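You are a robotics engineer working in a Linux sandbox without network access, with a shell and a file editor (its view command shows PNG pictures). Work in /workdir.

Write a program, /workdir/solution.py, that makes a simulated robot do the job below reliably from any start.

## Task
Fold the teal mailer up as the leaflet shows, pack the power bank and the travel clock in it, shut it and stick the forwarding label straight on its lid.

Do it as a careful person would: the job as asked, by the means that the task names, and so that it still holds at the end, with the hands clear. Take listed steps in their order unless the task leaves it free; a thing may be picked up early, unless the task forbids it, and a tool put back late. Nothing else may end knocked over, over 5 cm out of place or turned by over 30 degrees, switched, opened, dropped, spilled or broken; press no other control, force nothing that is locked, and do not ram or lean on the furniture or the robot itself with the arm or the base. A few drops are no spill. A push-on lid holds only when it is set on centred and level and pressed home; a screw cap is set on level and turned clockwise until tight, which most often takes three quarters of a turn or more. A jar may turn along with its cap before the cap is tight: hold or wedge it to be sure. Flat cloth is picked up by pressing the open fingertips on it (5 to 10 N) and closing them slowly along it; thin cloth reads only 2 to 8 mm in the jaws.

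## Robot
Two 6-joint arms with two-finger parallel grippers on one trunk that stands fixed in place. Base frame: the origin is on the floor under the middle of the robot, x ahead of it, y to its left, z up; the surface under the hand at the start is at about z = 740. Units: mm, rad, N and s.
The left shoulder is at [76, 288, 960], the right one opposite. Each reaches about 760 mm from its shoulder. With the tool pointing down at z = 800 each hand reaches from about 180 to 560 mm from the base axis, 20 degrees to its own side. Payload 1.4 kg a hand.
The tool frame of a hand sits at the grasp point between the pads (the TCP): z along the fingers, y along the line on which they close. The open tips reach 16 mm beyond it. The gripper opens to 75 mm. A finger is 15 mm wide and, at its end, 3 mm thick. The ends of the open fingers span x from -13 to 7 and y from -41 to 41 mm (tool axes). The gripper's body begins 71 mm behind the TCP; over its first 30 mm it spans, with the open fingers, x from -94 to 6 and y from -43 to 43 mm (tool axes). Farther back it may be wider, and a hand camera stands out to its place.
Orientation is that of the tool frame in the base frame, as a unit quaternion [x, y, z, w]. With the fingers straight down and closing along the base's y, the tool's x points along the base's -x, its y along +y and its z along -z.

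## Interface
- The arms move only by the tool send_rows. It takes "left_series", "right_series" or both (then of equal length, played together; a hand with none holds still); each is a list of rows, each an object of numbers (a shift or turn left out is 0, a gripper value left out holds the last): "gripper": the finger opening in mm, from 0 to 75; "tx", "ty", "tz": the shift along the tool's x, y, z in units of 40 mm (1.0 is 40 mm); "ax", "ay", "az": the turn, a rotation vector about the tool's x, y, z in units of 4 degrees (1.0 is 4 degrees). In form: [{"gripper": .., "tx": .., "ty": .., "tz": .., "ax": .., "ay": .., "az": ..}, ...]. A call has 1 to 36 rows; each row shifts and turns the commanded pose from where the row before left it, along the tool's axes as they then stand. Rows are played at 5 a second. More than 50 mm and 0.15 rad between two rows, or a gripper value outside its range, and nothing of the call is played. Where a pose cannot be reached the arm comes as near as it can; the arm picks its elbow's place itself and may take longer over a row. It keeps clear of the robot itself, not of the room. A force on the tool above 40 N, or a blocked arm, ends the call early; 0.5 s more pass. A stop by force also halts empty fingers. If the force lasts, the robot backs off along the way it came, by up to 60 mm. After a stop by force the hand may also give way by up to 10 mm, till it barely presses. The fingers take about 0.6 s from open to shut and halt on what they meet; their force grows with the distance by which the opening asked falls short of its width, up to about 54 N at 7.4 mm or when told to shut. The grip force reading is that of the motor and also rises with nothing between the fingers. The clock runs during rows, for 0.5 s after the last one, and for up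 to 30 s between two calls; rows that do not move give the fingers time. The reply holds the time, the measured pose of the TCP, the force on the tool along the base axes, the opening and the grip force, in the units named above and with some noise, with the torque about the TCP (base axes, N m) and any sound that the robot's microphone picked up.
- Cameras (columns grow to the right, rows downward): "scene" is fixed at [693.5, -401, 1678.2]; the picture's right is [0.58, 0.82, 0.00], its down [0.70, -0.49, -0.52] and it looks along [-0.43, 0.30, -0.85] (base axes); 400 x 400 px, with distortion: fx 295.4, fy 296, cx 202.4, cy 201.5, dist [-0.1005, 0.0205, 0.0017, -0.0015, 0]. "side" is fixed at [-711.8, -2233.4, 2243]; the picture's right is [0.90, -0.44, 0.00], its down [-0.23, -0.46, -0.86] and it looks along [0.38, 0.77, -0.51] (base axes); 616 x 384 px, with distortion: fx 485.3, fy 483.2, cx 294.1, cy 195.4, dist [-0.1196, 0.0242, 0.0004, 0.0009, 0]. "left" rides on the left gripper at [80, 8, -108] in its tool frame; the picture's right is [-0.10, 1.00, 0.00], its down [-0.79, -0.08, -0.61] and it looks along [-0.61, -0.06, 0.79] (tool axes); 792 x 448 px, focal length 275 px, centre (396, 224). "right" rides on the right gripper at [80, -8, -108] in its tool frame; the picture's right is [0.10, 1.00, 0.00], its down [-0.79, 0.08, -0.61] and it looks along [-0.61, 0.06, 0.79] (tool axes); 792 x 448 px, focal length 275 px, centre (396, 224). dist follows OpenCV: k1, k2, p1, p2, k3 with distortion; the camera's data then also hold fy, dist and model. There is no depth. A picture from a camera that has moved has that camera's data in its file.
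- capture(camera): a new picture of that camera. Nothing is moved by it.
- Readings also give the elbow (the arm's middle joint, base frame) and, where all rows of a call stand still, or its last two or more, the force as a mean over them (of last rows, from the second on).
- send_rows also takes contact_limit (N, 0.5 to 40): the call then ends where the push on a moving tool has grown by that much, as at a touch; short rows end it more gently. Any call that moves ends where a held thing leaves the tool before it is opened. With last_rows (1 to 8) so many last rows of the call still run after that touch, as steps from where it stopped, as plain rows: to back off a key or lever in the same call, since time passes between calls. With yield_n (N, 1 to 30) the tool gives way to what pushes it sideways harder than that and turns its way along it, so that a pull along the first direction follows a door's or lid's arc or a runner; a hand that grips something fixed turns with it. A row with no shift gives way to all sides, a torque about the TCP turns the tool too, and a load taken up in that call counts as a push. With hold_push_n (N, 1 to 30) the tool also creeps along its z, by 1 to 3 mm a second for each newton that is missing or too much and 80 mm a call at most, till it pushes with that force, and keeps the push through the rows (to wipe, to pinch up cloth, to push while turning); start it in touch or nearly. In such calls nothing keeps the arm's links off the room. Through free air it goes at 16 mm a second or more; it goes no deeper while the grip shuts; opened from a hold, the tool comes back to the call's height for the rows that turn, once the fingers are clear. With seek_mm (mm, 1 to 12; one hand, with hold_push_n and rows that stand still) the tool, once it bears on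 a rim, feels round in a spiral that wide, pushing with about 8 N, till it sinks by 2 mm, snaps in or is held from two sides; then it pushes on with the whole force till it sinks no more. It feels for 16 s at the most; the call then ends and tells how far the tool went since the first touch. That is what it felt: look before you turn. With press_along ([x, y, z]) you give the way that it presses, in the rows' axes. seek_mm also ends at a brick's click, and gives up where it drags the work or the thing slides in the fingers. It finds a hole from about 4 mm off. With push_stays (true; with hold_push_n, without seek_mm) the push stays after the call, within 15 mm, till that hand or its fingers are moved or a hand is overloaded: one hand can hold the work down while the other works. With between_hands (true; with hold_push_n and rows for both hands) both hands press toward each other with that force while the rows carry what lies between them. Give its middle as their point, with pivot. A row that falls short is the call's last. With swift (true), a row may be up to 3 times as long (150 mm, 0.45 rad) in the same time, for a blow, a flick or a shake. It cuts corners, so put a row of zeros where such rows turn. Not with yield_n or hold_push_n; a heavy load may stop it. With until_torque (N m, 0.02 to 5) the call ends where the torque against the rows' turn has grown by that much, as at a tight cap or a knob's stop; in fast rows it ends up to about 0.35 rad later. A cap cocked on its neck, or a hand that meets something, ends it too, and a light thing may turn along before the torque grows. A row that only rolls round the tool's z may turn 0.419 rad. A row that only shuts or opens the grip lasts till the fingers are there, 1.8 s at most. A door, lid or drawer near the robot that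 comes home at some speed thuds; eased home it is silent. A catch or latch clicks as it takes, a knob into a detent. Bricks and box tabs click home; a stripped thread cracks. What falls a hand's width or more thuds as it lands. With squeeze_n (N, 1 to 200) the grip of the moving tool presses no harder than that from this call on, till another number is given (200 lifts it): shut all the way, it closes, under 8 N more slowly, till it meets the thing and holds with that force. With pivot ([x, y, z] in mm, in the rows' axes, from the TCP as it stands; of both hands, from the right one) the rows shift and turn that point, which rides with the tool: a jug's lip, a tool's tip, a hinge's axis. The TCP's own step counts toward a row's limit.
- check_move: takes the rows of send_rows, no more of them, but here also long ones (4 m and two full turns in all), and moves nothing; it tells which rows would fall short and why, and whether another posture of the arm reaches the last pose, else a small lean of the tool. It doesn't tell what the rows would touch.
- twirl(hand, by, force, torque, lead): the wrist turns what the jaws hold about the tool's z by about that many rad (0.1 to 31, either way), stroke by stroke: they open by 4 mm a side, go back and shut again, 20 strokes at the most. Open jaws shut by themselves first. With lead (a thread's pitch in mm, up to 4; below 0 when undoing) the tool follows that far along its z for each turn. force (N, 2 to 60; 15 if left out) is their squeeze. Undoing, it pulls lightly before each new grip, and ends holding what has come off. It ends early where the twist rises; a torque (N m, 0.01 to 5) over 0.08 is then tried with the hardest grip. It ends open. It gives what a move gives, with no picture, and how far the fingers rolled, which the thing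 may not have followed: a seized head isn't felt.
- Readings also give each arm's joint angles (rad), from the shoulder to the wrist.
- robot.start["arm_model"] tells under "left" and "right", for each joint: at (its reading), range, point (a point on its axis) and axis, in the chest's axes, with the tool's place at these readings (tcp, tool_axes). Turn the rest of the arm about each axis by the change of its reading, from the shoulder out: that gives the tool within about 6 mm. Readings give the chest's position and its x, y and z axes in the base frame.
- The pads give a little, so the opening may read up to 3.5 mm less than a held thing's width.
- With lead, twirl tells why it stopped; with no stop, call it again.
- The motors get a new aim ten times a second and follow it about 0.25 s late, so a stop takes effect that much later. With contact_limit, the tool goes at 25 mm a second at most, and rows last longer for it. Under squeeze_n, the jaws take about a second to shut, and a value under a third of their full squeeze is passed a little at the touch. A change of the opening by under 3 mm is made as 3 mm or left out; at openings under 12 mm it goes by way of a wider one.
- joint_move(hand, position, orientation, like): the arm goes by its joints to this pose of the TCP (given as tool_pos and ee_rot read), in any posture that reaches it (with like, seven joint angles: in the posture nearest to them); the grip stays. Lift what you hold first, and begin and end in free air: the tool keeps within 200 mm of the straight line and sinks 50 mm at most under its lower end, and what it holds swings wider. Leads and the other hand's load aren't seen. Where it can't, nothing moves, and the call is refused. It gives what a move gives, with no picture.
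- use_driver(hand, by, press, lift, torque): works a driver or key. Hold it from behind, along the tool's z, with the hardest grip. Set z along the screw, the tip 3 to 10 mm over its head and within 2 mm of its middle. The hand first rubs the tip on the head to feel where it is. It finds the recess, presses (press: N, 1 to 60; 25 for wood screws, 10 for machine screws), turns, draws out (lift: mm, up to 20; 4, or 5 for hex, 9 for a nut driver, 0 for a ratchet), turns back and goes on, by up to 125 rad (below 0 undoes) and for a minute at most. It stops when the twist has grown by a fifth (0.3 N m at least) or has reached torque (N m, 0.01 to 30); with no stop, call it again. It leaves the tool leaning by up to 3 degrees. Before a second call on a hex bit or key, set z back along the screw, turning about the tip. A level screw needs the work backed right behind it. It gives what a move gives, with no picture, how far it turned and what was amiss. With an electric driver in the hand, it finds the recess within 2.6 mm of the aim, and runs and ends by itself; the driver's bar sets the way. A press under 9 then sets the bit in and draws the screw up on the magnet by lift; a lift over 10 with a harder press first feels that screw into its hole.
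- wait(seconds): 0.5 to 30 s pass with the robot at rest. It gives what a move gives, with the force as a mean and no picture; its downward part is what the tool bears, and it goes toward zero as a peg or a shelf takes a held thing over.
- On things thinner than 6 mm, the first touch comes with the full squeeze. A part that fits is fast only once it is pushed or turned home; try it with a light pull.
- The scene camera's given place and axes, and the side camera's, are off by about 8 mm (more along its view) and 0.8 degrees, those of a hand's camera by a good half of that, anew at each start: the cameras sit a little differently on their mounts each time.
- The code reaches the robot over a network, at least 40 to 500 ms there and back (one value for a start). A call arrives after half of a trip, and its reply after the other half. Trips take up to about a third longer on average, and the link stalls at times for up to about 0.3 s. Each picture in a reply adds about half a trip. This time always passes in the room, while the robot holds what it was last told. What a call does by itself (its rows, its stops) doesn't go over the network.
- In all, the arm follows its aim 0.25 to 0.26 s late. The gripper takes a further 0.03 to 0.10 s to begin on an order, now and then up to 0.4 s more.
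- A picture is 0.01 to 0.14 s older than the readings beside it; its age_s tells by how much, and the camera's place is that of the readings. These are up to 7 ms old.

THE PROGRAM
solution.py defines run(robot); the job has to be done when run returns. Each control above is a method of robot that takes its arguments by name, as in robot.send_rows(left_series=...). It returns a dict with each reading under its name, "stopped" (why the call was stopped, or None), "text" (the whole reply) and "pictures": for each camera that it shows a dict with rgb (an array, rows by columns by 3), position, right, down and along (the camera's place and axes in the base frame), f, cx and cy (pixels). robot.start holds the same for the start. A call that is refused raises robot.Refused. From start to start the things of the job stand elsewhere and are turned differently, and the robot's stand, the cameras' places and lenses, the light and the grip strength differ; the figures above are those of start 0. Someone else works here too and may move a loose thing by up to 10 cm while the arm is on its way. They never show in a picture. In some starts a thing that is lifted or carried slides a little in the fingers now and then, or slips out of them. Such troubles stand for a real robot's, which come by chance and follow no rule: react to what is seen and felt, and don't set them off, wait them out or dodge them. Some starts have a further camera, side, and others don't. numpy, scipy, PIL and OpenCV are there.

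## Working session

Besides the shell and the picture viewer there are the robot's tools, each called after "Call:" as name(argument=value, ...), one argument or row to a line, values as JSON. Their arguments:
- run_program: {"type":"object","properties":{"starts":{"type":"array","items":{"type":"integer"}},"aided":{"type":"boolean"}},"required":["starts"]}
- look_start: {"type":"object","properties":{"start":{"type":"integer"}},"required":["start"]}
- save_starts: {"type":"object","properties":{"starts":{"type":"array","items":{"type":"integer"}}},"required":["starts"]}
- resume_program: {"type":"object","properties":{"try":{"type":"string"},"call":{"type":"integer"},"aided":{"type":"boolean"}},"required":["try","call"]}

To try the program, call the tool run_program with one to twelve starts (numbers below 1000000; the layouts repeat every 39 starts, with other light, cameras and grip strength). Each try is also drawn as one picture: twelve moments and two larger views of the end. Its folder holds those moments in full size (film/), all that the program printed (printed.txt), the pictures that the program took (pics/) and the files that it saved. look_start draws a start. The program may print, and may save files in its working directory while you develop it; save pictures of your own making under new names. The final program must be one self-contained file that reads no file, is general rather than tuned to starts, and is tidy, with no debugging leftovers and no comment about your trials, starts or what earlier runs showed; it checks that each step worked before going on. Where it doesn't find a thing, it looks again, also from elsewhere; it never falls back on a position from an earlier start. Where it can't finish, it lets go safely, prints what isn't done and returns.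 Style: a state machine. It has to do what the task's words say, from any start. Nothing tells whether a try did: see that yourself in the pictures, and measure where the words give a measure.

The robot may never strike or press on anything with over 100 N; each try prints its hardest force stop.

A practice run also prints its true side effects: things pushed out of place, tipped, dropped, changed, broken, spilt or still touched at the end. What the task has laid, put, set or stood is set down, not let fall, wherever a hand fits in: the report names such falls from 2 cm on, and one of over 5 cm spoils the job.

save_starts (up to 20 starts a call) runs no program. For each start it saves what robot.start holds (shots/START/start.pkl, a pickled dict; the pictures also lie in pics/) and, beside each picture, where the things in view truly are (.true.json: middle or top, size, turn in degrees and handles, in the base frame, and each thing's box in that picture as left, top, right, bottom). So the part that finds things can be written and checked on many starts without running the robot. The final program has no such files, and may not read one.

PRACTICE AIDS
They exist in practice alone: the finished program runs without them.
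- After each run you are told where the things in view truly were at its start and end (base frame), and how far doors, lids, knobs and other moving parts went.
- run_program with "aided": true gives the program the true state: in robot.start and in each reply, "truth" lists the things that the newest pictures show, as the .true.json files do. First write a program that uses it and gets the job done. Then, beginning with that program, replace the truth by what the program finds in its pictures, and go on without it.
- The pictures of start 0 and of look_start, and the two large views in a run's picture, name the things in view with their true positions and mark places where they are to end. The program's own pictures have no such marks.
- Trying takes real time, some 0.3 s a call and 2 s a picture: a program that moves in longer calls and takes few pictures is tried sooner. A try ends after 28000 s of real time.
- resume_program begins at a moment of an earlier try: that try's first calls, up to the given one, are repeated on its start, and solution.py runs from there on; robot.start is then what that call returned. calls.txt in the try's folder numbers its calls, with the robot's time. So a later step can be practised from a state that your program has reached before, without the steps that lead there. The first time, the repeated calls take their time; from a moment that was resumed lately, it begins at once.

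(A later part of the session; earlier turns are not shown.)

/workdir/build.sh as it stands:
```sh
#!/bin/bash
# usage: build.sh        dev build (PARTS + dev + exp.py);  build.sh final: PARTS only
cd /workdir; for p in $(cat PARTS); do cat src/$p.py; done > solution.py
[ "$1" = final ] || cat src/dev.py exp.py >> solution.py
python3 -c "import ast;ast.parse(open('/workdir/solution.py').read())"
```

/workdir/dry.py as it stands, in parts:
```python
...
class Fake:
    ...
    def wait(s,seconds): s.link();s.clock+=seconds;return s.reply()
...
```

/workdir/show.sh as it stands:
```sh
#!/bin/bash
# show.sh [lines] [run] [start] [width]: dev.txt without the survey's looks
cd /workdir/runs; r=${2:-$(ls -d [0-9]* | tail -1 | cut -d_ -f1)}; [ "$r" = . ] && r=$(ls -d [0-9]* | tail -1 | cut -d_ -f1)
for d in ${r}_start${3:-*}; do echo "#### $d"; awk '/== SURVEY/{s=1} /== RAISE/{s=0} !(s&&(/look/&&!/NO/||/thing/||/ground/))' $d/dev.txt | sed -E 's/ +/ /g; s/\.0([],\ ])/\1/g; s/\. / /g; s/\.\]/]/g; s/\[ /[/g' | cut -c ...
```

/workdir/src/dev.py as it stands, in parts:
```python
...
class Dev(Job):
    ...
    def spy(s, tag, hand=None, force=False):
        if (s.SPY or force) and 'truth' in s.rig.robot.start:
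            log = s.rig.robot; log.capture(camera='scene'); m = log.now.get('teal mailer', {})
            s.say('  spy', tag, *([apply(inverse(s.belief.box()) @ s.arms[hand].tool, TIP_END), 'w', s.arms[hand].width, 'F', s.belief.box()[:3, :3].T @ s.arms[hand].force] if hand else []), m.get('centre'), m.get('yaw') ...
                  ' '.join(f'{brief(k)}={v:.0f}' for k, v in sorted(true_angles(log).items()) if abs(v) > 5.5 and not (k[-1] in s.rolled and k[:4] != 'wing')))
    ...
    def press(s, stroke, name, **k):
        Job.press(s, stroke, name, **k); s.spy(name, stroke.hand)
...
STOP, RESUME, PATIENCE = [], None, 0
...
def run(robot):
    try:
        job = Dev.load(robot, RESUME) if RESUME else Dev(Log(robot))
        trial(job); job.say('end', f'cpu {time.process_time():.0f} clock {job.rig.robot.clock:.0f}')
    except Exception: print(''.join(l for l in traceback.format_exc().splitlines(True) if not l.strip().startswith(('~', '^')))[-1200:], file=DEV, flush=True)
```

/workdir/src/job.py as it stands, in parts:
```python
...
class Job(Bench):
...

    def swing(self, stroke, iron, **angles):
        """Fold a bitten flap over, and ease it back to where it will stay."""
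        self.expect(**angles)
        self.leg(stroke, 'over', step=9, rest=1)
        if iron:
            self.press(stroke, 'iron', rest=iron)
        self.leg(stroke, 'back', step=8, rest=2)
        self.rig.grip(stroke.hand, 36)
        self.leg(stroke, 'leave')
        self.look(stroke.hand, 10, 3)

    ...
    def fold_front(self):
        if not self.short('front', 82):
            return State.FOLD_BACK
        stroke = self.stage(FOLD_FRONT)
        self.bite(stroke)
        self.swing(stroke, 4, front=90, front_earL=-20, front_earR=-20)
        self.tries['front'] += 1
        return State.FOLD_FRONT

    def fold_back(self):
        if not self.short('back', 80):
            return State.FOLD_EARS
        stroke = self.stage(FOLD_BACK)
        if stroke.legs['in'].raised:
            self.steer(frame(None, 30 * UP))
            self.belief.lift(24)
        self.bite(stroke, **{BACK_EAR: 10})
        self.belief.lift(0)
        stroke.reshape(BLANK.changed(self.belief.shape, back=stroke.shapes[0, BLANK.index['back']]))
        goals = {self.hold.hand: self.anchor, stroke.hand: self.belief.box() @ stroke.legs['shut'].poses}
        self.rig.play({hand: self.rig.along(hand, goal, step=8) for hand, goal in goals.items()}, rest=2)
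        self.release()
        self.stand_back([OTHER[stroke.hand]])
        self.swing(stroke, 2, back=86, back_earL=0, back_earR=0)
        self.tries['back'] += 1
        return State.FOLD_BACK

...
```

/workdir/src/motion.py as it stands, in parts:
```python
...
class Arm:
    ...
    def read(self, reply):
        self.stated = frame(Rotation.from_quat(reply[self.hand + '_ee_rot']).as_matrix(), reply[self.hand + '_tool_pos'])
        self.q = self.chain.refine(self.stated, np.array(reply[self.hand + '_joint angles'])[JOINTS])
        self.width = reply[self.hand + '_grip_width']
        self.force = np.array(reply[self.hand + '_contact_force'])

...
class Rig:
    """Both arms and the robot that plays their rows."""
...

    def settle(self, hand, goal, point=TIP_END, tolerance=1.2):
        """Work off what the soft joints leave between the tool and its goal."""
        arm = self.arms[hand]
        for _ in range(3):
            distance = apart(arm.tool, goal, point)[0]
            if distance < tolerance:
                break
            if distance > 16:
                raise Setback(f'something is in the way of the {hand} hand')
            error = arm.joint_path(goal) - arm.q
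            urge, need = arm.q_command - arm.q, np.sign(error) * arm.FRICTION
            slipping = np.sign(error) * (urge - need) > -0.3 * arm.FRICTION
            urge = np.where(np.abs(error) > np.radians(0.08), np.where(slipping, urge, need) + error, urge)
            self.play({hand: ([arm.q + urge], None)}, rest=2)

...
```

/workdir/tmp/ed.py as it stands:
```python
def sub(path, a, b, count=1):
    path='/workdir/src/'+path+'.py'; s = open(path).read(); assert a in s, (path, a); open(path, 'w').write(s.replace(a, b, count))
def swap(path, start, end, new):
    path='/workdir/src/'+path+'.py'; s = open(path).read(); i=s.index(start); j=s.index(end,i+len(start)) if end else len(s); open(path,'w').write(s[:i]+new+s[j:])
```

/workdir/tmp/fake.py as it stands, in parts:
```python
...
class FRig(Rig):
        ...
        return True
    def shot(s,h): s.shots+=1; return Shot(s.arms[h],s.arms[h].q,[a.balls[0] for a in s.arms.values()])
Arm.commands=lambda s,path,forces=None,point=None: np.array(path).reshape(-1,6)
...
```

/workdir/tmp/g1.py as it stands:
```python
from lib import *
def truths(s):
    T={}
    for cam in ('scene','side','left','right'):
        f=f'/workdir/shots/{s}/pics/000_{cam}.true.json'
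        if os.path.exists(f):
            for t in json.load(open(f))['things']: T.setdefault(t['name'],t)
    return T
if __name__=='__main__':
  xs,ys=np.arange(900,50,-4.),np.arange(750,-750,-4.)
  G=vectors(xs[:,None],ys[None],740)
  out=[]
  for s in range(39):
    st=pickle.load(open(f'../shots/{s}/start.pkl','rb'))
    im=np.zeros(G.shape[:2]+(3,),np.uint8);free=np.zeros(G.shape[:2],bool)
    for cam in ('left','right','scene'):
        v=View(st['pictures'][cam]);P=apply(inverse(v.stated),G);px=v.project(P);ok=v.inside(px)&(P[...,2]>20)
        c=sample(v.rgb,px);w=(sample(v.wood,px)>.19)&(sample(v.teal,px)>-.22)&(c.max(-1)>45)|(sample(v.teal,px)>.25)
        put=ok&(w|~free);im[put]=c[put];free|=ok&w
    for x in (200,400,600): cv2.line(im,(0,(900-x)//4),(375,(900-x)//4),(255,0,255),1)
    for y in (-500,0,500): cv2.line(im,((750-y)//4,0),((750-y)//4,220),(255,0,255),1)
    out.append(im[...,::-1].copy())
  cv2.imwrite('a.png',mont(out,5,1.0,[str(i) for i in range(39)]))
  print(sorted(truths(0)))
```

```bash
cd /workdir && grep -h -E "iron|dwell|folded|back tip" runs/0[4-6]*/dev.txt | sed -E 's/ +/ /g' | cut -c1-190 | tail -24
```

```text
157 iron 26 tip [-35.3 -12.7 1.9] r 35 a 177 w 0.0 F [ 2.3 -2.8 25.8] | [386.0, -59.0, 741.0] -111.0 0 f=80
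165 checkpoint ironed
169 iron 10 tip [-25. -35.1 18.6] r 31 a 143 w 0.0 F [ 7.4 -2.3 17.9] | [386.0, -59.0, 741.0] -111.0 0 f=146 feL=-22 feR=-21
171 iron 15 tip [-24.9 -34.2 16.7] r 30 a 146 w 0.0 F [ 4. -1.8 21.6] | [387.0, -59.0, 741.0] -111.0 0 f=149 feL=-28 feR=-28
173 iron 20 tip [-22.8 -36.4 12.3] r 26 a 152 w 0.0 F [ 2.3 0.2 27.4] | [387.0, -59.0, 741.0] -111.0 0 f=150 feL=-34 feR=-33
175 iron 26 tip [-22.2 -37.7 7.8] r 24 a 161 w 0.0 F [ 4.7 -1.3 31.1] | [387.0, -59.0, 741.0] -111.0 0 f=153 feL=-44 feR=-43
183 checkpoint ironed
164 dwell tip [-45.8 -34.9 34.9] r 58 a 143 w 0.0 F [ 0.6 -0.7 10.9] | [389.0, -59.0, 741.0] -112.0 0 f=146 feL=-23 feR=-22
172 iron tip [-47.4 -34.4 30.5] r 56 a 147 w 0.0 F [ 1.2 -1.2 19.2] | [390.0, -59.0, 741.0] -113.0 0 f=148 feL=-25 feR=-24
181 iron dwell tip [-49.9 -33.4 32. ] r 59 a 147 w 0.0 F [ 2.9 -1.4 18.3] | [390.0, -58.0, 741.0] -113.0 0 f=161 feL=-72 feR=-72
126 iron tip [-41.2 -29.9 13.7] r 43 a 162 w 2.6 F [-4.5 -3.7 16.9] | [397.0, -58.0, 741.0] -110.0 0 f=150 feL=-34 feR=-32
128 dwell tip [-41.2 -29.9 13.7] r 43 a 162 w 2.6 F [-4.5 -3.7 16.9] | [394.0, -58.0, 741.0] -111.0 0 f=153 feL=-47 feR=-47
130 dwell tip [-41.2 -29.9 13.7] r 43 a 162 w 2.6 F [-4.5 -3.7 16.9] | [394.0, -59.0, 741.0] -111.0 0 f=154 feL=-50 feR=-50
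132 dwell tip [-41.2 -29.9 13.7] r 43 a 162 w 2.6 F [-4.5 -3.7 16.9] | [393.0, -59.0, 741.0] -111.0 0 f=154 feL=-51 feR=-51
134 back tip [ 0.3 -23. 34.9] r 35 a 90 w 2.6 F [-2.3 -2.8 -1.3] | [383.0, -59.0, 744.0] -110.0 1 f=94 feL=-26 feR=-28
138 folded | [384.0, -59.0, 742.0] -110.0 0 f=92 feL=-26 feR=-28
175 iron tip [ -38.5 -107.8 31.8] r 50 a 140 w 2.6 F [ 1.4 -1.5 14.4] | [418.0, 42.0, 745.0] -122.0 2 b=147 beL=-25 beR=-24 f=91 feR=-28
177 dwell tip [ -38.5 -107.8 31.8] r 50 a 140 w 2.6 F [ 1.4 -1.5 14.4] | [418.0, 42.0, 750.0] -122.0 6 b=148 beL=-28 beR=-26 f=91 feR=-28 oR=6
179 dwell tip [ -38.5 -107.8 31.8] r 50 a 140 w 2.6 F [ 1.4 -1.5 14.4] | [418.0, 41.0, 754.0] -122.0 8 b=148 beL=-28 beR=-28 f=92 feR=-28 oR=8
181 dwell tip [ -38.5 -107.8 31.8] r 50 a 140 w 2.6 F [ 1.4 -1.5 14.4] | [418.0, 41.0, 756.0] -122.0 10 b=148 beL=-28 beR=-28 f=95 feR=-28 oR=10
183 back tip [ 5.7 -113.9 40.7] r 41 a 82 w 1.8 F [-1.5 -0.9 4.7] | [433.0, 31.0, 758.0] -122.0 7 b=92 f=92 feR=-28
187 folded | [432.0, 30.0, 742.0] -123.0 0 b=88 f=92 feR=-28
406 dwell tip [-38.3 -34.2 0.9] r 38 a 179 w 0.0 F [-1.1 -2.2 5.1] | [424.0, 17.0, 741.0] -92.0 0 b=86 beL=82 f=87 feL=93 feR=90 iR=102 oR=90 tR=77
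404 dwell tip [-4.7 -4.6 59.3] r 59 a 95 w 0.0 F [-0.1 -4.8 22.5] | [427.0, 18.0, 742.0] -91.0 0 b=88 beL=82 beR=90 f=89 feL=93 iR=86 oR=90 tR=95
```

```bash
cd /workdir/tmp && cat > e1.py <<'EOF'
from ed import *
sub('job','''            self.press(stroke, 'iron', rest=iron)
''','''            self.press(stroke, 'iron', rest=1)
            self.rig.pause(iron)
''')
sub('job',"def swing(self, stroke, iron, **angles):\n        \"\"\"Fold a bitten flap over, and ease it back to where it will stay.\"\"\"","def swing(self, stroke, iron, **angles):\n        \"\"\"Fold a bitten flap over, iron its crease for some seconds, and ease it back to where it will stay.\"\"\"")
sub('job',"self.swing(stroke, 4, front=90","self.swing(stroke, 8, front=90")
sub('job',"self.swing(stroke, 2, back=86","self.swing(stroke, 8, back=86")
sub('motion','''    def settle(self''','''    def pause(self, seconds):
        reply = self.robot.wait(seconds=seconds)
        for arm in self.arms.values():
            arm.read(reply)

    def settle(self''')
EOF
python3 e1.py; sed -i "s/    def shot(s,h): s.shots/    def pause(s,t): pass\n    def shot(s,h): s.shots/" fake.py; cd ..; cat > exp.py <<'EOF'
STOP=['FOLD_EARS']; Dev.SPY=True; PATIENCE=0
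RESUME='/workdir/runs/102_start6/ck_168.pkl'
def trial(job):
    p = job.rig.pause
    def pause(t):
        for _ in range(4): p(t/4); job.spy('dwell', 'right')
    Rig.pause0 = Rig.pause; p = lambda t: Rig.pause0(job.rig, t); Rig.pause = lambda s, t: pause(t)
    job.run()
EOF
./build.sh
```

```text
(no output)
```

Call:
resume_program(
  try="102_start6",
  call=168,
  aided=true,
)

```text
start 6: the program ran to its end; ended at 433 s after 55 calls; force stops 1, the hardest at 40 N; side effects: none; picture: runs/104_start6/film.png
truly, at the start (base frame, mm): teal mailer middle [368.0, -40.0, 741.0], turned -69.0 degrees; power bank middle [574.0, -422.0, 748.0], turned 136.0 degrees; teal mailer inside top [372.0, -38.0, 743.0], turned -69.0 degrees; travel clock middle [410.0, -395.0, 749.0], turned -167.0 degrees; forwarding label middle [415.0, 307.0, 815.0], turned -52.0 degrees; teal mailer left front ear middle [248.0, 31.0, 741.0], turned to -0.0 degrees (shut 90.0, open 0.0); teal mailer left outer wall middle [325.0, 72.0, 741.0], turned to -0.0 degrees (shut 90.0, open 0.0); teal mailer left wall top middle [312.0, 105.0, 741.0], turned to -0.0 degrees (shut 90.0, open 0.0); teal mailer left inner wall middle [300.0, 137.0, 741.0], turned to 0.0 degrees (shut 90.0, open 0.0); teal mailer front wall middle [287.0, -71.0, 741.0], turned to 0.0 degrees (shut 90.0, open 0.0); teal mailer left back ear middle [409.0, 94.0, 741.0], turned to 0.0 degrees (shut 90.0, open 0.0); teal mailer back wall middle [451.0, -8.0, 741.0], turned to -0.0 degrees (shut 90.0, open 0.0); teal mailer left lid wing middle [495.0, 117.0, 741.0], turned to 0.0 degrees (shut 90.0, open 0.0); teal mailer right front ear middle [328.0, -174.0, 741.0], turned to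 -0.0 degrees (shut 90.0, open 0.0); teal mailer right outer wall middle [412.0, -151.0, 741.0], turned to -0.0 degrees (shut 90.0, open 0.0); teal mailer lid middle [531.0, 24.0, 741.0], turned to 0.0 degrees (shut 90.0, open 0.0)
truly, at the end (base frame, mm): teal mailer middle [448.0, 20.0, 741.0], turned -120.0 degrees; power bank middle [574.0, -422.0, 748.0], turned 136.0 degrees; teal mailer inside top [452.0, 18.0, 743.0], turned -120.0 degrees; travel clock middle [410.0, -395.0, 749.0], turned -167.0 degrees; forwarding label middle [415.0, 307.0, 815.0], turned -52.0 degrees; teal mailer right inner wall middle [355.0, -144.0, 744.0], turned to 0.9 degrees (shut 90.0, open 0.0); teal mailer right wall top middle [372.0, -115.0, 742.0], turned to 0.9 degrees (shut 90.0, open 0.0); teal mailer right back ear middle [444.0, -104.0, 772.0], turned to 1.7 degrees (shut 90.0, open 0.0); teal mailer right lid wing middle [453.0, -98.0, 860.0], turned to 1.3 degrees (shut 90.0, open 0.0); teal mailer right outer wall middle [389.0, -84.0, 742.0], turned to 0.6 degrees (shut 90.0, open 0.0); teal mailer right front ear middle [337.0, -42.0, 771.0], turned to -17.3 degrees (shut 90.0, open 0.0); teal mailer back wall middle [499.0, -9.0, 773.0], turned to 87.1 degrees (shut 90.0, open 0.0); teal mailer lid middle [503.0, -11.0, 859.0], turned to 0.2 degrees (shut 90.0, open 0.0); teal mailer front wall middle [397.0, 49.0, 773.0], turned to 85.4 degrees (shut 90.0, open 0.0); teal mailer tuck flap middle [506.0, -13.0, 942.0], turned to 1.0 degrees (shut 90.0, open 0.0); label feeder middle [453.0, 336.0, 777.0], turned -52.0 degrees
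truly, parts that move: teal mailer left front ear turns from 90 (shut) to 0 (open) degrees: -0 at the start, -38.4 to 49.5 on the way, -13.5 at the end; teal mailer left outer wall turns from 90 (shut) to 0 (open) degrees: -0 at the start, -0.3 to 1.3 on the way, -0.3 at the end; teal mailer left wall top turns from 90 (shut) to 0 (open) degrees: -0 at the start, -0.1 to 1.3 on the way, 0.8 at the end; teal mailer left inner wall turns from 90 (shut) to 0 (open) degrees: 0 at the start, 0 to 0.3 on the way, 0.3 at the end; teal mailer front wall turns from 90 (shut) to 0 (open) degrees: 0 at the start, 0 to 151.6 on the way, 85.4 at the end; teal mailer left back ear turns from 90 (shut) to 0 (open) degrees: 0 at the start, -26.1 to 1.3 on the way, -12.2 at the end; teal mailer back wall turns from 90 (shut) to 0 (open) degrees: -0 at the start, -3.1 to 147.1 on the way, 87.1 at the end; teal mailer left lid wing turns from 90 (shut) to 0 (open) degrees: 0 at the start, 0 to 1.3 on the way, 1.1 at the end
```

```bash
cd /workdir && ./show.sh 14 . '*' 170
```

```text
#### 104_start6
190 look r 237 0.91 [428.6 9.8 -123.5] d[-11 -1 -0] TILT 6 f=85 feR=-20? feL=-13
196 spy in [112.5 102 11.5] w 53.6 F [6.7 -5.3 7.7] [439, 10, 764] -123 6 f=82 feL=-14
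198 spy shut [105.4 99.4 25.6] w 1.8 F [1.1 0.9 -1.6] [442, 18, 761] -123 8 beR=49 f=81 feL=-14
206 spy over [109.7 27.6 37.3] w 2 F [-0.2 1.3 6.7] [431, 32, 742] -117 0 b=140 beR=-17 f=85 feR=-17
210 spy iron [115.5 25.3 31.8] w 2.1 F [0.7 -1.4 12.3] [431, 30, 749] -118 5 b=147 beL=-24 beR=-25 f=86 feR=-17
212 spy dwell [115.7 25.3 31.6] w 2.1 F [0.2 -0.5 12.1] [431, 30, 750] -118 6 b=147 beL=-25 beR=-26 f=87 feR=-17 oR=6
214 spy dwell [115.8 25.3 31.4] w 2.1 F [-0.4 -0.3 11.4] [431, 30, 751] -118 6 b=147 beL=-26 beR=-26 f=88 feR=-17 oR=6
216 spy dwell [115.6 25.4 31.3] w 2 F [-0.8 -0.9 12.1] [431, 30, 751] -118 6 b=147 beL=-26 beR=-26 f=89 feR=-18 oR=6
218 spy dwell [115.6 25.4 31.2] w 2 F [0.8 -0.9 12.1] [431, 30, 752] -118 7 b=147 beL=-26 beR=-26 f=90 feR=-18 oR=7
220 spy back [115.9 65.3 42.9] w 1.8 F [0.3 -0.8 4.4] [450, 23, 766] -119 10 b=94 f=86 feR=-17
223 look r 408 0.80 [436.2 14.1 -120.2] d[-12 -6 -0] f=87 b=88 feR=-20? beR=12(2) feL=-14
223 == FOLD_BACK cpu 4 clock 433
223 == FOLD_EARS cpu 4 clock 433
223 end cpu 4 clock 433
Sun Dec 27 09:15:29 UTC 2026
```

```bash
cd /workdir && ls && wc -l src/*.py && cat exp.py && cat build.sh && cat show.sh
```

```text
PARTS
brief.sh
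build.sh
dry.py
exp.py
last.sh
old
pics
pics.py
runs
shots
show.sh
solution.py
src
start0
tmp
   262 src/bench.py
    55 src/body.py
   132 src/dev.py
    97 src/edges.py
   233 src/estimate.py
   154 src/geom.py
   585 src/job.py
   141 src/kin.py
   150 src/model.py
   165 src/motion.py
   340 src/plan.py
    63 src/repertoire.py
   138 src/sight.py
   364 src/strokes.py
  2879 total
STOP=['FOLD_EARS']; Dev.SPY=True; PATIENCE=0
RESUME='/workdir/runs/102_start6/ck_168.pkl'
def trial(job):
    p = job.rig.pause
    def pause(t):
        for _ in range(4): p(t/4); job.spy('dwell', 'right')
    Rig.pause0 = Rig.pause; p = lambda t: Rig.pause0(job.rig, t); Rig.pause = lambda s, t: pause(t)
    job.run()
#!/bin/bash
# usage: build.sh        dev build (PARTS + dev + exp.py);  build.sh final: PARTS only
cd /workdir; for p in $(cat PARTS); do cat src/$p.py; done > solution.py
[ "$1" = final ] || cat src/dev.py exp.py >> solution.py
python3 -c "import ast;ast.parse(open('/workdir/solution.py').read())"
#!/bin/bash
# show.sh [lines] [run] [start] [width]: dev.txt without the survey's looks
cd /workdir/runs; r=${2:-$(ls -d [0-9]* | tail -1 | cut -d_ -f1)}; [ "$r" = . ] && r=$(ls -d [0-9]* | tail -1 | cut -d_ -f1)
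for d in ${r}_start${3:-*}; do echo "#### $d"; awk '/== SURVEY/{s=1} /== RAISE/{s=0} !(s&&(/look/&&!/NO/||/thing/||/ground/))' $d/dev.txt | sed -E 's/ +/ /g; s/\.0([],\ ])/\1/g; s/\. / /g; s/\.\]/]/g; s/\[ /[/g' | cut -c1-${4:-200} | tail -${1:-60}; done; date
```

```bash
cd /workdir && cat src/job.py
```

```text
# ---------------------------------------------------------------- the job

class State(enum.Enum):
    SURVEY = 'finding the things'
    RAISE_EAR = 'raising a front ear'
    RAISE_FRONT = 'raising the front wall'
    FOLD_FRONT = 'folding the front wall'
    FOLD_BACK = 'folding the back wall'
    FOLD_EARS = 'folding the ears'
    ROLL_SIDES = 'rolling in the sides'
    PACK = 'packing the power bank and the travel clock'
    BEND_TUCK = 'folding the tuck flap'
    CURL_WINGS = 'folding the wings'
    SHUT = 'shutting the lid'
    PEEL_LABEL = 'peeling off the label'
    LAY_LABEL = 'laying the label on the lid'
    PRESS_LABEL = 'pressing the label down'
    FINISH = 'checking the parcel'
    RECOVER = 'letting go and looking again'
    GIVE_UP = 'giving up'
    DONE = 'done'


class Job(Bench):
    """The state machine. Each state checks its own goal: it moves on if that is met, else works and comes up again."""
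    MOST_VISITS = 14

    def __init__(self, robot):
        super().__init__(robot)
        self.troubles = Setback, robot.Refused
        self.state = self.pending = State.SURVEY
        self.visits, self.tries = Counter(), Counter()
        self.items = [Thing('power bank', (46, 88, 17), 'white', 8), Thing('travel clock', (54, 72, 18), 'red', 7)]
        self.label = Thing('forwarding label', (*2 * LABEL, 0), 'white', 0)
        self.rolled, self.parked, self.packed, self.former = set(), set(), {}, {}

    def run(self):
        while self.state is not State.DONE:
            self.state = self.step(self.state)

    def step(self, state):
        self.visits[state] += 1
        if state not in (State.RECOVER, State.GIVE_UP):
            self.pending = state
        if self.visits[state] > self.MOST_VISITS * (1 + (state is State.RECOVER)):
            return State.GIVE_UP
        try:
            return getattr(self, state.name.lower())()
        except self.troubles as trouble:
            print(f'While {state.value}: {trouble}.')
            return State.DONE if state is State.GIVE_UP else State.RECOVER

    def short(self, name, least):
        """Whether a crease needs more work; each finished try lowers the bar a little."""
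        least -= 3 * self.tries[name]
        if not self.inspect(name, np.clip(abs(self.belief.angle(name) - least) / 2.5, 3.5, 6)):
            self.belief.expect(name, self.former.pop(name, self.belief.angle(name)), 25)
            if not self.inspect(name, 5):
                raise Setback(f'cannot make out how the {name} stands')
        return self.belief.angle(name) < least

    def expect(self, **angles):
        """A stroke is about to bring creases to some angles, or may fail to."""
        for name, angle in angles.items():
            self.former[name] = self.belief.angle(name)
            self.belief.expect(name, angle, max(12, abs(angle - self.former[name]) / 4))

    def site(self, fold):
        """A place with room for a fold, a stroke and a hold for it; items that are in the way are set aside."""
        loose = [item for item in self.unpacked if item.name not in self.parked]
        with self.planner.ignoring(item.name for item in loose):
            place, work, hold = self.planner.station(fold, self.hold)
            swept = [rim_at(place, work.shapes)]
            if loose and not self.lies_at(place):
                swept.append(rim_at(self.planner.passage(place), self.belief.shape))
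        for item in loose:
            gaps = [item.block.gaps(points).min() for points in swept]
            gaps += [(item.block.gaps(stroke.balls[0]) - Bulk.RADII).min() for stroke in (work, hold) if stroke]
            if min(gaps) < 18:
                self.pick(item, ANY_GRIP)
                self.set_aside()
        return place, work, hold

    def stage(self, fold):
        """Bring the mailer to where a fold has room and hold it there. Gives the stroke for it."""
        place, work, hold = self.site(fold)
        for _ in range(12):
            if self.lies_at(place):
                break
            if self.belief.angle('front') > 70:
                self.carry(place, TRAY_CLAMP if len(self.rolled) == 2 else FRONT_CLAMP, hold)
            else:
                self.drag(place)
                place, work, hold = self.site(fold)
        else:
            raise Setback('the mailer will not go to its place')
        if hold:
            self.take(hold)
            self.bear()
        else:
            self.release()
            self.stand_back([OTHER[work.hand]])
        return self.choose(fold.works, work.hand)

    # ---- finding things

    @property
    def unpacked(self):
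        return [item for item in self.items if item.name not in self.packed]

    def survey(self):
        shots = self.overview()
        self.belief.put((400, 25, -90), 150, 100)
        if not (self.locate(shots[2], 150, range(0, 360, 30)) and self.locate(shots[3], 50, [0])):
            raise Setback('the mailer was not found')
        for shot in shots[:2] + shots[4:]:
            self.learn([shot], reaches=(24, 16, 10, 6))
        self.chart(shots)
        for hand in HANDS:
            self.stand_back([OTHER[hand]])
            weights, closer = np.zeros(Belief.SIZE), []
            weights[Belief.ARM[hand]] = 1 / ArmModel.SPREAD
            for _ in range(5):
                target = apply(self.belief.box(), self.planner.random.uniform((-90, -70, 0), (90, 90, 0)))
                outlooks = self.outlooks([hand], target, lambda shot: self.belief.gain(shot, weights), distance=(150, 230), count=12)
                closer.append(self.view(outlooks))
                self.notice(closer[-1], 0.3, 0.1)
            self.belief.see_fingertips(closer + [shot for shot in shots if shot.hand == hand])
        self.chart(shots)
        for thing in self.items + [self.label]:
            if thing.pose is None:
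                self.seek(thing)
                self.chart(shots)
        return State.RAISE_EAR

    def chart(self, shots):
        """Note where the things are, and where the table is bare."""
        for shot in shots:
            self.belief.aim(shot, self.belief.mean)
        for thing in self.items + [self.label]:
            self.spot(thing, shots)
        self.planner.ground = Ground(shots, self.belief.box() @ BLANK.frames(self.belief.shape), self.planner.blocks.values())

    def spot(self, thing, shots):
        """Look in some pictures for an item on the table, or for the label on its feeder, with its x axis pointing off it."""
        grounds = [(FEEDER_TOP, 'dark')] if thing is self.label else [(TABLE_Z, 'table')]
        matches = [(*match, shot) for shot in shots for ground in grounds for match in thing.find(shot, *ground)]
        if not matches:
            return False
        _, pose, shot = min(matches, key=lambda match: match[0])
        if thing is self.label:
            sides = np.array([[(way * x, y, 0) for x in (50, 70, 90) for y in (-30, 0, 30)] for way in BOTH])
            dark = Colours(sample(shot.image, shot.pixels(apply(pose, sides)))).dark.mean(1)
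            thing.pose = pose @ frame(rot_z(180 * dark.argmin()))
            self.planner.blocks['feeder'] = Block(thing.pose @ frame(None, (-49, 0, -38)), (60, 60, 38))
        else:
            thing.put(pose)
            self.planner.blocks[thing.name] = thing.block
        return True

    def seek(self, thing):
        """Look for a thing where it was last seen, then all over the table."""
        last = (430, 350 if thing is self.label else -300, TABLE_Z) if thing.pose is None else thing.pose[:3, 3]
        places = sorted(itertools.product((320, 560), range(-440, 441, 220), [TABLE_Z]), key=lambda place: np.linalg.norm(np.subtract(place, last)))
        for target in np.array([last] + places):
            hand = max(self.free_hands, key=lambda hand: SIDE[hand] * target[1])
            self.stand_back([OTHER[hand]])
            if self.spot(thing, [self.gaze(hand, target)]):
                return
        raise Setback(f'the {thing.name} was not found')

    # ---- folding the tray

    def raise_ear(self):
        if not self.short(FIRST_EAR, 19):
            return State.RAISE_FRONT
        stroke = self.stage(RAISE_EAR)
        self.approach(stroke)
        self.expect(**{FIRST_EAR: 20})
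        self.leg(stroke, 'press', rest=2)
        self.leg(stroke, 'shut', rest=3, squeeze_n=13)
        self.leg(stroke, 'roll', angle=7, rest=2)
        self.leg(stroke, 'open', rest=1)
        self.leg(stroke, 'leave', squeeze_n=200)
        self.look(stroke.hand, 4, 1.5)
        return State.RAISE_EAR

    def bite(self, stroke, **angles):
        """Take a flap by its faces."""
        self.approach(stroke)
        self.expect(**angles)
        self.leg(stroke, 'in', step=6, rest=1)
        self.leg(stroke, 'shut', rest=3)
        self.shut_on(stroke.hand, 1, 5)

    def swing(self, stroke, iron, **angles):
        """Fold a bitten flap over, iron its crease for some seconds, and ease it back to where it will stay."""
        self.expect(**angles)
        self.leg(stroke, 'over', step=9, rest=1)
        if iron:
            self.press(stroke, 'iron', rest=1)
            self.rig.pause(iron)
        self.leg(stroke, 'back', step=8, rest=2)
        self.rig.grip(stroke.hand, 36)
        self.leg(stroke, 'leave')
        self.look(stroke.hand, 10, 3)

    def raise_front(self):
        if not self.short('front', 36):
            return State.FOLD_FRONT
        if self.short(FIRST_EAR, 17):
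            return State.RAISE_EAR
        stroke = self.stage(RAISE_FRONT)
        self.bite(stroke, **{FIRST_EAR: 25})
        self.release()
        self.stand_back([OTHER[stroke.hand]])
        self.swing(stroke, 0, front=45)
        return State.RAISE_FRONT

    def fold_front(self):
        if not self.short('front', 82):
            return State.FOLD_BACK
        stroke = self.stage(FOLD_FRONT)
        self.bite(stroke)
        self.swing(stroke, 8, front=90, front_earL=-20, front_earR=-20)
        self.tries['front'] += 1
        return State.FOLD_FRONT

    def fold_back(self):
        if not self.short('back', 80):
            return State.FOLD_EARS
        stroke = self.stage(FOLD_BACK)
        if stroke.legs['in'].raised:
            self.steer(frame(None, 30 * UP))
            self.belief.lift(24)
        self.bite(stroke, **{BACK_EAR: 10})
        self.belief.lift(0)
        stroke.reshape(BLANK.changed(self.belief.shape, back=stroke.shapes[0, BLANK.index['back']]))
        goals = {self.hold.hand: self.anchor, stroke.hand: self.belief.box() @ stroke.legs['shut'].poses}
        self.rig.play({hand: self.rig.along(hand, goal, step=8) for hand, goal in goals.items()}, rest=2)
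        self.release()
        self.stand_back([OTHER[stroke.hand]])
        self.swing(stroke, 8, back=86, back_earL=0, back_earR=0)
        self.tries['back'] += 1
        return State.FOLD_BACK

    def fold_ears(self):
        for ear, fold in FOLD_EAR.items():
            if ear[-1] not in self.rolled and self.short(ear, 80):
                stroke = self.stage(fold)
                self.approach(stroke)
                self.expect(**{ear: 88})
                self.leg(stroke, 'over', slice(0, 7), step=8)
                self.follow(stroke, 'over', slice(7, None))
                self.leg(stroke, 'back', step=8)
                self.leg(stroke, 'leave')
                self.belief.loosen(0, 0, 4)
                self.look(stroke.hand)
                self.tries[ear] += 1
                return State.FOLD_EARS
        return State.ROLL_SIDES

    def roll_sides(self):
        for end in 'LR':
            if end not in self.rolled:
                stroke = self.stage(ROLL[end])
                if self.short('back', 85):
                    self.nudge(self.choose(NUDGE[end], stroke.hand))
                self.roll(end, stroke)
                return State.ROLL_SIDES
        return State.PACK

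    def nudge(self, stroke):
        self.approach(stroke)
        self.expect(back=87)
        self.leg(stroke, 'push', step=8, rest=2)
        self.leg(stroke, 'leave', step=6)
        self.look(stroke.hand)

    def roll(self, end, stroke):
        """Tilt the mailer to get a finger under a side, roll that side in, and push its tabs home."""
        hand, near, panels = stroke.hand, stroke.legs['near'], [name + end for name in ('outer', 'top', 'inner')]
        self.travel(hand, self.belief.box() @ near.poses[0], near.openings[0])
        self.look(hand)
        box, edge = self.belief.box(), -SIGN[end] * FLOOR_X * X
        self.steer(box @ placed(rot_y(-8 * SIGN[end]), edge, edge) @ inverse(box))
        self.rig.move(hand, box @ backed(near.poses[1], [0, -30]), step=8, rest=2)
        self.bear()
        self.expect(**dict.fromkeys(panels, 45))
        self.rig.heard = ''
        self.leg(stroke, 'up', step=8)
        self.follow(stroke, 'over')
        for i in range(3):
            self.leg(stroke, 'down', slice(i, i + 1), step=5, rest=1)
        self.leg(stroke, 'shut', step=4, rest=2, squeeze_n=20)
        self.rig.grip(hand, 0, rest=5, squeeze_n=30)
        self.shut_on(hand, 6, 14)
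        low = self.arms[hand].tool
        self.rig.grip(hand, 20, rest=1)
        self.rig.move(hand, lifted(low, 16), rest=1)
        self.rig.grip(hand, 0, rest=6, squeeze_n=7)
        self.rig.move(hand, [low] * 2, forces=-10 * UP, step=3, rest=2)
        self.rig.move(hand, [low] * 2, rest=1)
        self.rig.grip(hand, 30, squeeze_n=200)
        self.leg(stroke, 'leave')
        if self.rig.heard.count('click') < 2:
            raise Setback('the tabs did not click home')
        for name in side_panels(end) + ['front', 'back']:
            self.belief.expect(name, 90, 1.5)
        self.rolled.add(end)
        self.look(hand)

    # ---- packing

    def grasp(self, item, kinds):
        """A stroke that takes an item with the first of some kinds of grip for which there is room."""
        take = thing_stroke(inverse(self.belief.box()) @ item.pose, item.half)
        with self.planner.ignoring([item.name]):
            for kind in kinds:
                stroke = self.planner.best([Family(take, **kind)], 'right')
                if stroke:
                    return stroke
        raise Setback(f'the {item.name} is out of reach')

    def moved(self, item, stroke):
        """Look whether an item is still where a stroke has it; the stroke follows a small shift."""
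        before, box = item.pose, self.belief.box()
        if not self.spot(item, [self.rig.shot(stroke.hand)]):
            self.seek(item)
            return True
        stroke.shift(inverse(box) @ item.pose @ inverse(before) @ box)
        return (np.array(apart(before, item.pose)) > (14, 10)).any()

    def pick(self, item, *kinds):
        """Take an item up from the table."""
        self.release()
        self.stand_back(['left'])
        for _ in range(5):
            stroke = self.grasp(item, kinds)
            near = stroke.legs['near']
            self.travel('right', self.belief.box() @ near.poses[0], near.openings[0])
            if not self.moved(item, stroke):
                self.arrive(stroke, 'near', slice(1, None), tolerance=2)
                if not self.moved(item, stroke):
                    break
        else:
            raise Setback(f'the {item.name} does not stay put')
        self.leg(stroke, 'near', slice(1, None))
        self.leg(stroke, 'in', step=8, rest=2)
        self.rig.grip('right', 0, rest=6, squeeze_n=25)
        self.loads['right'] = Load(item, stroke, item.points_in(self.arms['right'].tool))
        del self.planner.blocks[item.name]
        self.check_load()
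        self.leg(stroke, 'near', slice(1, None), rest=1)
        self.check_load()

    def check_load(self):
        item = self.loads['right'].thing
        if abs(self.arms['right'].width - 2 * item.half[0]) > 8:
            del self.loads['right']
            item.pose = frame(item.pose[:3, :3], (*self.arms['right'].tool[:2, 3], TABLE_Z))
            raise Setback(f'the {item.name} is not in the fingers')

    def set_down(self, stroke):
        self.check_load()
        self.leg(stroke, 'in', step=5, rest=2)
        self.rig.grip('right', stroke.legs['in'].openings[0], squeeze_n=200)
        del self.loads['right']
        self.leg(stroke, 'near', slice(None, None, -1), rest=1)

    def set_aside(self):
        """Put the item that is held on the table, well out of the mailer's way."""
        item, grip, _ = self.loads['right']
        box, planner = self.belief.box(), self.planner
        card = BLANK.gaps(box @ BLANK.frames(self.belief.shape), PARKING).min(0)
        room = np.min([planner.thing_gaps(PARKING), planner.ground.support(PARKING), card, np.full(len(card), 85)], 0)
        worth = 3 * room + np.minimum(np.linalg.norm(PARKING[:, :2] - FLAT_PLACE[:2], axis=1), 400)
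        poses = [frame(rot_z(yaw), place) for place in PARKING[np.argsort(-worth)[:8]] for yaw in (65, 90, 115, 245, 270, 295)]
        families = [Family(thing_stroke(inverse(box) @ pose, item.half), skew=[0], **grip.kept('facing', 'lean', 'tilt', 'along')) for pose in poses]
        stroke = self.choose(families, 'right')
        self.travel('right', box @ stroke.legs['near'].poses[1], 0)
        self.set_down(stroke)
        item.pose = poses[families.index(stroke.family)]
        planner.blocks[item.name] = item.block
        self.parked.add(item.name)

    def inside(self, item, shot):
        """Whether a picture shows an item in the mailer; notes the floor that it covers."""
        cells = item.cells_inside(shot, self.belief.box(), self.belief.shape)
        if len(cells) > 25:
            self.packed[item.name] = cells
            self.planner.blocks.pop(item.name, None)
        return item.name in self.packed

    def slot_for(self, item):
        """Where in the mailer an item goes: beside the other if there is room, else on it."""
        filled = np.concatenate([np.zeros((0, 3)), *self.packed.values()])
        overlap, x = min(((np.abs(filled[:, 0] - x) < item.half[0] - 3).sum(), x) for x in (-SLOT, SLOT))
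        pose = frame(None, (x, 4, CARD / 2 + (filled[:, 2].max() if overlap > 20 else 0)))
        return Family(thing_stroke(pose, item.half, 8), facing=BOTH, lean=(30, 35), tilt=[-10 * np.sign(x)], skew=[0], along=[0])

    def pack(self):
        if not self.unpacked:
            return State.BEND_TUCK
        item = self.unpacked[0]
        if item.name not in self.planner.blocks:
            shot = self.gaze('right', self.belief.box()[:3, 3])
            self.notice(shot)
            if not self.inside(item, shot):
                self.seek(item)
            return State.PACK
        stroke = self.stage(Fold([self.slot_for(item)], [], PACKING_PLACE))
        self.pick(item, dict(LEVEL_GRIP, **stroke.kept('lean')), ANY_GRIP)
        grip = self.loads['right'].stroke
        if len(grip.family.rows) > 100:
            self.set_aside()
            return State.PACK
        self.approach(stroke)
        self.set_down(stroke)
        self.inside(item, self.rig.shot('right'))
        return State.PACK

    # ---- shutting

    def bend_tuck(self):
        if not self.short('tuck', 50):
            return State.CURL_WINGS
        stroke = self.stage(BEND_TUCK)
        self.bite(stroke)
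        self.swing(stroke, 0, tuck=58, lid=0)
        self.tries['tuck'] += 1
        return State.BEND_TUCK

    def curl_wings(self):
        for end in 'LR':
            wing = 'wing' + end
            if self.short(wing, 84):
                stroke = self.stage(CURL[end])
                self.approach(stroke)
                self.expect(**{wing: 88})
                self.follow(stroke, 'over', slice(1, None), tolerance=6, most=12)
                self.leg(stroke, 'shut', step=5, rest=3, squeeze_n=15)
                self.leg(stroke, 'back', step=6, squeeze_n=200)
                self.leg(stroke, 'leave')
                self.belief.loosen(0, 0, 4)
                self.look(stroke.hand)
                self.tries[wing] += 1
                return State.CURL_WINGS
        return State.SHUT

    def shut(self):
        if not self.short('lid', 86):
            return State.PEEL_LABEL
        if self.belief.angle('lid') > 76:
            self.take(self.stage(PRESS_LID))
            self.release()
            self.expect(lid=89)
            self.tries['lid'] += 1
            return State.SHUT
        stroke = self.stage(SHUT)
        self.approach(stroke)
        self.expect(lid=90, tuck=90)
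        offset = self.follow(stroke, 'over', slice(1, None), 3, rest=1)
        for name in ('shut', 'swing', 'lower', 'press'):
            offset = self.follow(stroke, name, tolerance=3, offset=offset, rest=1)
        self.leg(stroke, 'leave', step=6)
        self.look(stroke.hand, 6, 2)
        return State.SHUT

    # ---- the label

    def laying(self, grip):
        """The work of laying the label that a stroke has taken."""
        family = Family(lay_stroke(LABEL_PLACE), facing=(90, -90), slope=(25, 30, 35), **grip.kept('side', 'lean'))
        return Fold([family], [], *[('left', 420, 30, yaw) for yaw in (-130, -90, -50)])

    def peeling(self):
        edge = inverse(self.belief.box()) @ self.label.pose @ frame(None, LABEL[0] * X)
        return Family(peel_stroke(edge), **LABEL_GRIP)

    def peel_label(self):
        self.stand_back()
        self.seek(self.label)
        grip = self.choose([self.peeling()], 'left')
        self.stage(self.laying(grip))
        self.seek(self.label)
        stroke = self.choose([self.peeling()], 'left')
        near = stroke.legs['near']
        self.travel('left', self.belief.box() @ near.poses[0], near.openings[0])
        self.arrive(stroke, 'near', slice(1, None))
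        self.arrive(stroke, 'in', step=6)
        self.rig.grip('left', 0, rest=4)
        self.loads['left'] = Load(self.label, stroke, self.label.points_in(self.arms['left'].tool))
        self.leg(stroke, 'peel', step=5, rest=4)
        self.leg(stroke, 'lift', step=5, rest=1)
        return State.LAY_LABEL

    def label_error(self):
        """The motion, in the box frame, that would bring the label on the lid to its place."""
        for _ in range(3):
            shot = self.gaze('right', apply(self.belief.box(), LABEL_PLACE))
            self.notice(shot)
            matches = self.label.find(shot, TABLE_Z + CARD + WALL, 'card')
            if matches:
                pose = inverse(self.belief.box()) @ min(matches, key=lambda match: match[0])[1]
                yaw = wrap(2 * (90 - heading(pose[:3, 0]))) / 2
                return placed(rot_z(yaw), LABEL_PLACE * (1, 1, 0), pose[:3, 3] * (1, 1, 0))
        raise Setback('the label is not to be seen on the lid')

    def lay_label(self):
        if 'left' not in self.loads:
            return State.PEEL_LABEL
        stroke = self.stage(self.laying(self.loads['left'].stroke))
        self.travel('left', lifted(self.belief.box() @ stroke.legs['near'].poses[0], 10), 0)
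        self.arrive(stroke, 'near')
        for _ in range(3):
            self.arrive(stroke, 'down', slice(1, None), tolerance=2, step=4)
            error = self.label_error()
            if (np.array(apart(error, np.eye(4), LABEL_PLACE)) < (5, 1.5)).all():
                break
            self.leg(stroke, 'down', slice(2, 0, -1), step=4)
            stroke.shift(error)
        self.take(self.choose(DABS[0], 'right'))
        self.rig.grip('left', 10)
        del self.loads['left']
        self.leg(stroke, 'out', step=4, rest=1)
        return State.PRESS_LABEL

    def press_label(self):
        for dabs in DABS[1:]:
            self.release()
            self.stand_back(['left'])
            self.take(self.choose(dabs, 'right'))
        self.release()
        return State.FINISH

    # ---- ending

    def finish(self):
        distance, angle = apart(self.label_error(), np.eye(4), LABEL_PLACE)
        if distance > 15 or angle > 5:
            print(f'Not done: the label is {distance:.0f} mm and {angle:.0f} degrees off its place.')
        self.stand_back()
        return State.DONE

    def let_go(self):
        """Open the empty hands, back all off and bring them clear."""
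        self.hold = None
        self.belief.lift(0)
        for hand, arm in self.arms.items():
            if arm.tool[2, 3] < TABLE_Z + 200:
                ways = [lifted(arm.tool, 50)]
                if hand not in self.loads:
                    self.rig.grip(hand, min(arm.width + 30, WIDE), squeeze_n=200)
                    ways.insert(0, backed(arm.tool, 60)[0])
                ways = [goal for goal in ways if arm.model.solve(goal)[1] > 0]
                self.rig.move(hand, ways[:1] or arm.tool, step=8)
        self.stand_back()
        if 'right' in self.loads:
            self.set_aside()
        for hand in HANDS:
            self.go_home(hand)

    def recover(self):
        self.let_go()
        if self.pending is not State.SURVEY:
            self.belief.loosen(10, 4, 7)
            shots = self.overview()
            for shot in shots[len(shots) // 3:]:
                self.notice(shot)
            for item in self.unpacked:
                self.spot(item, shots)
        return self.pending

    def give_up(self):
        states = list(State)
        print('Not done:', ', '.join(state.value for state in states[states.index(self.pending):states.index(State.FINISH)]))
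        self.let_go()
        return State.DONE


def run(robot):
    Job(robot).run()
```

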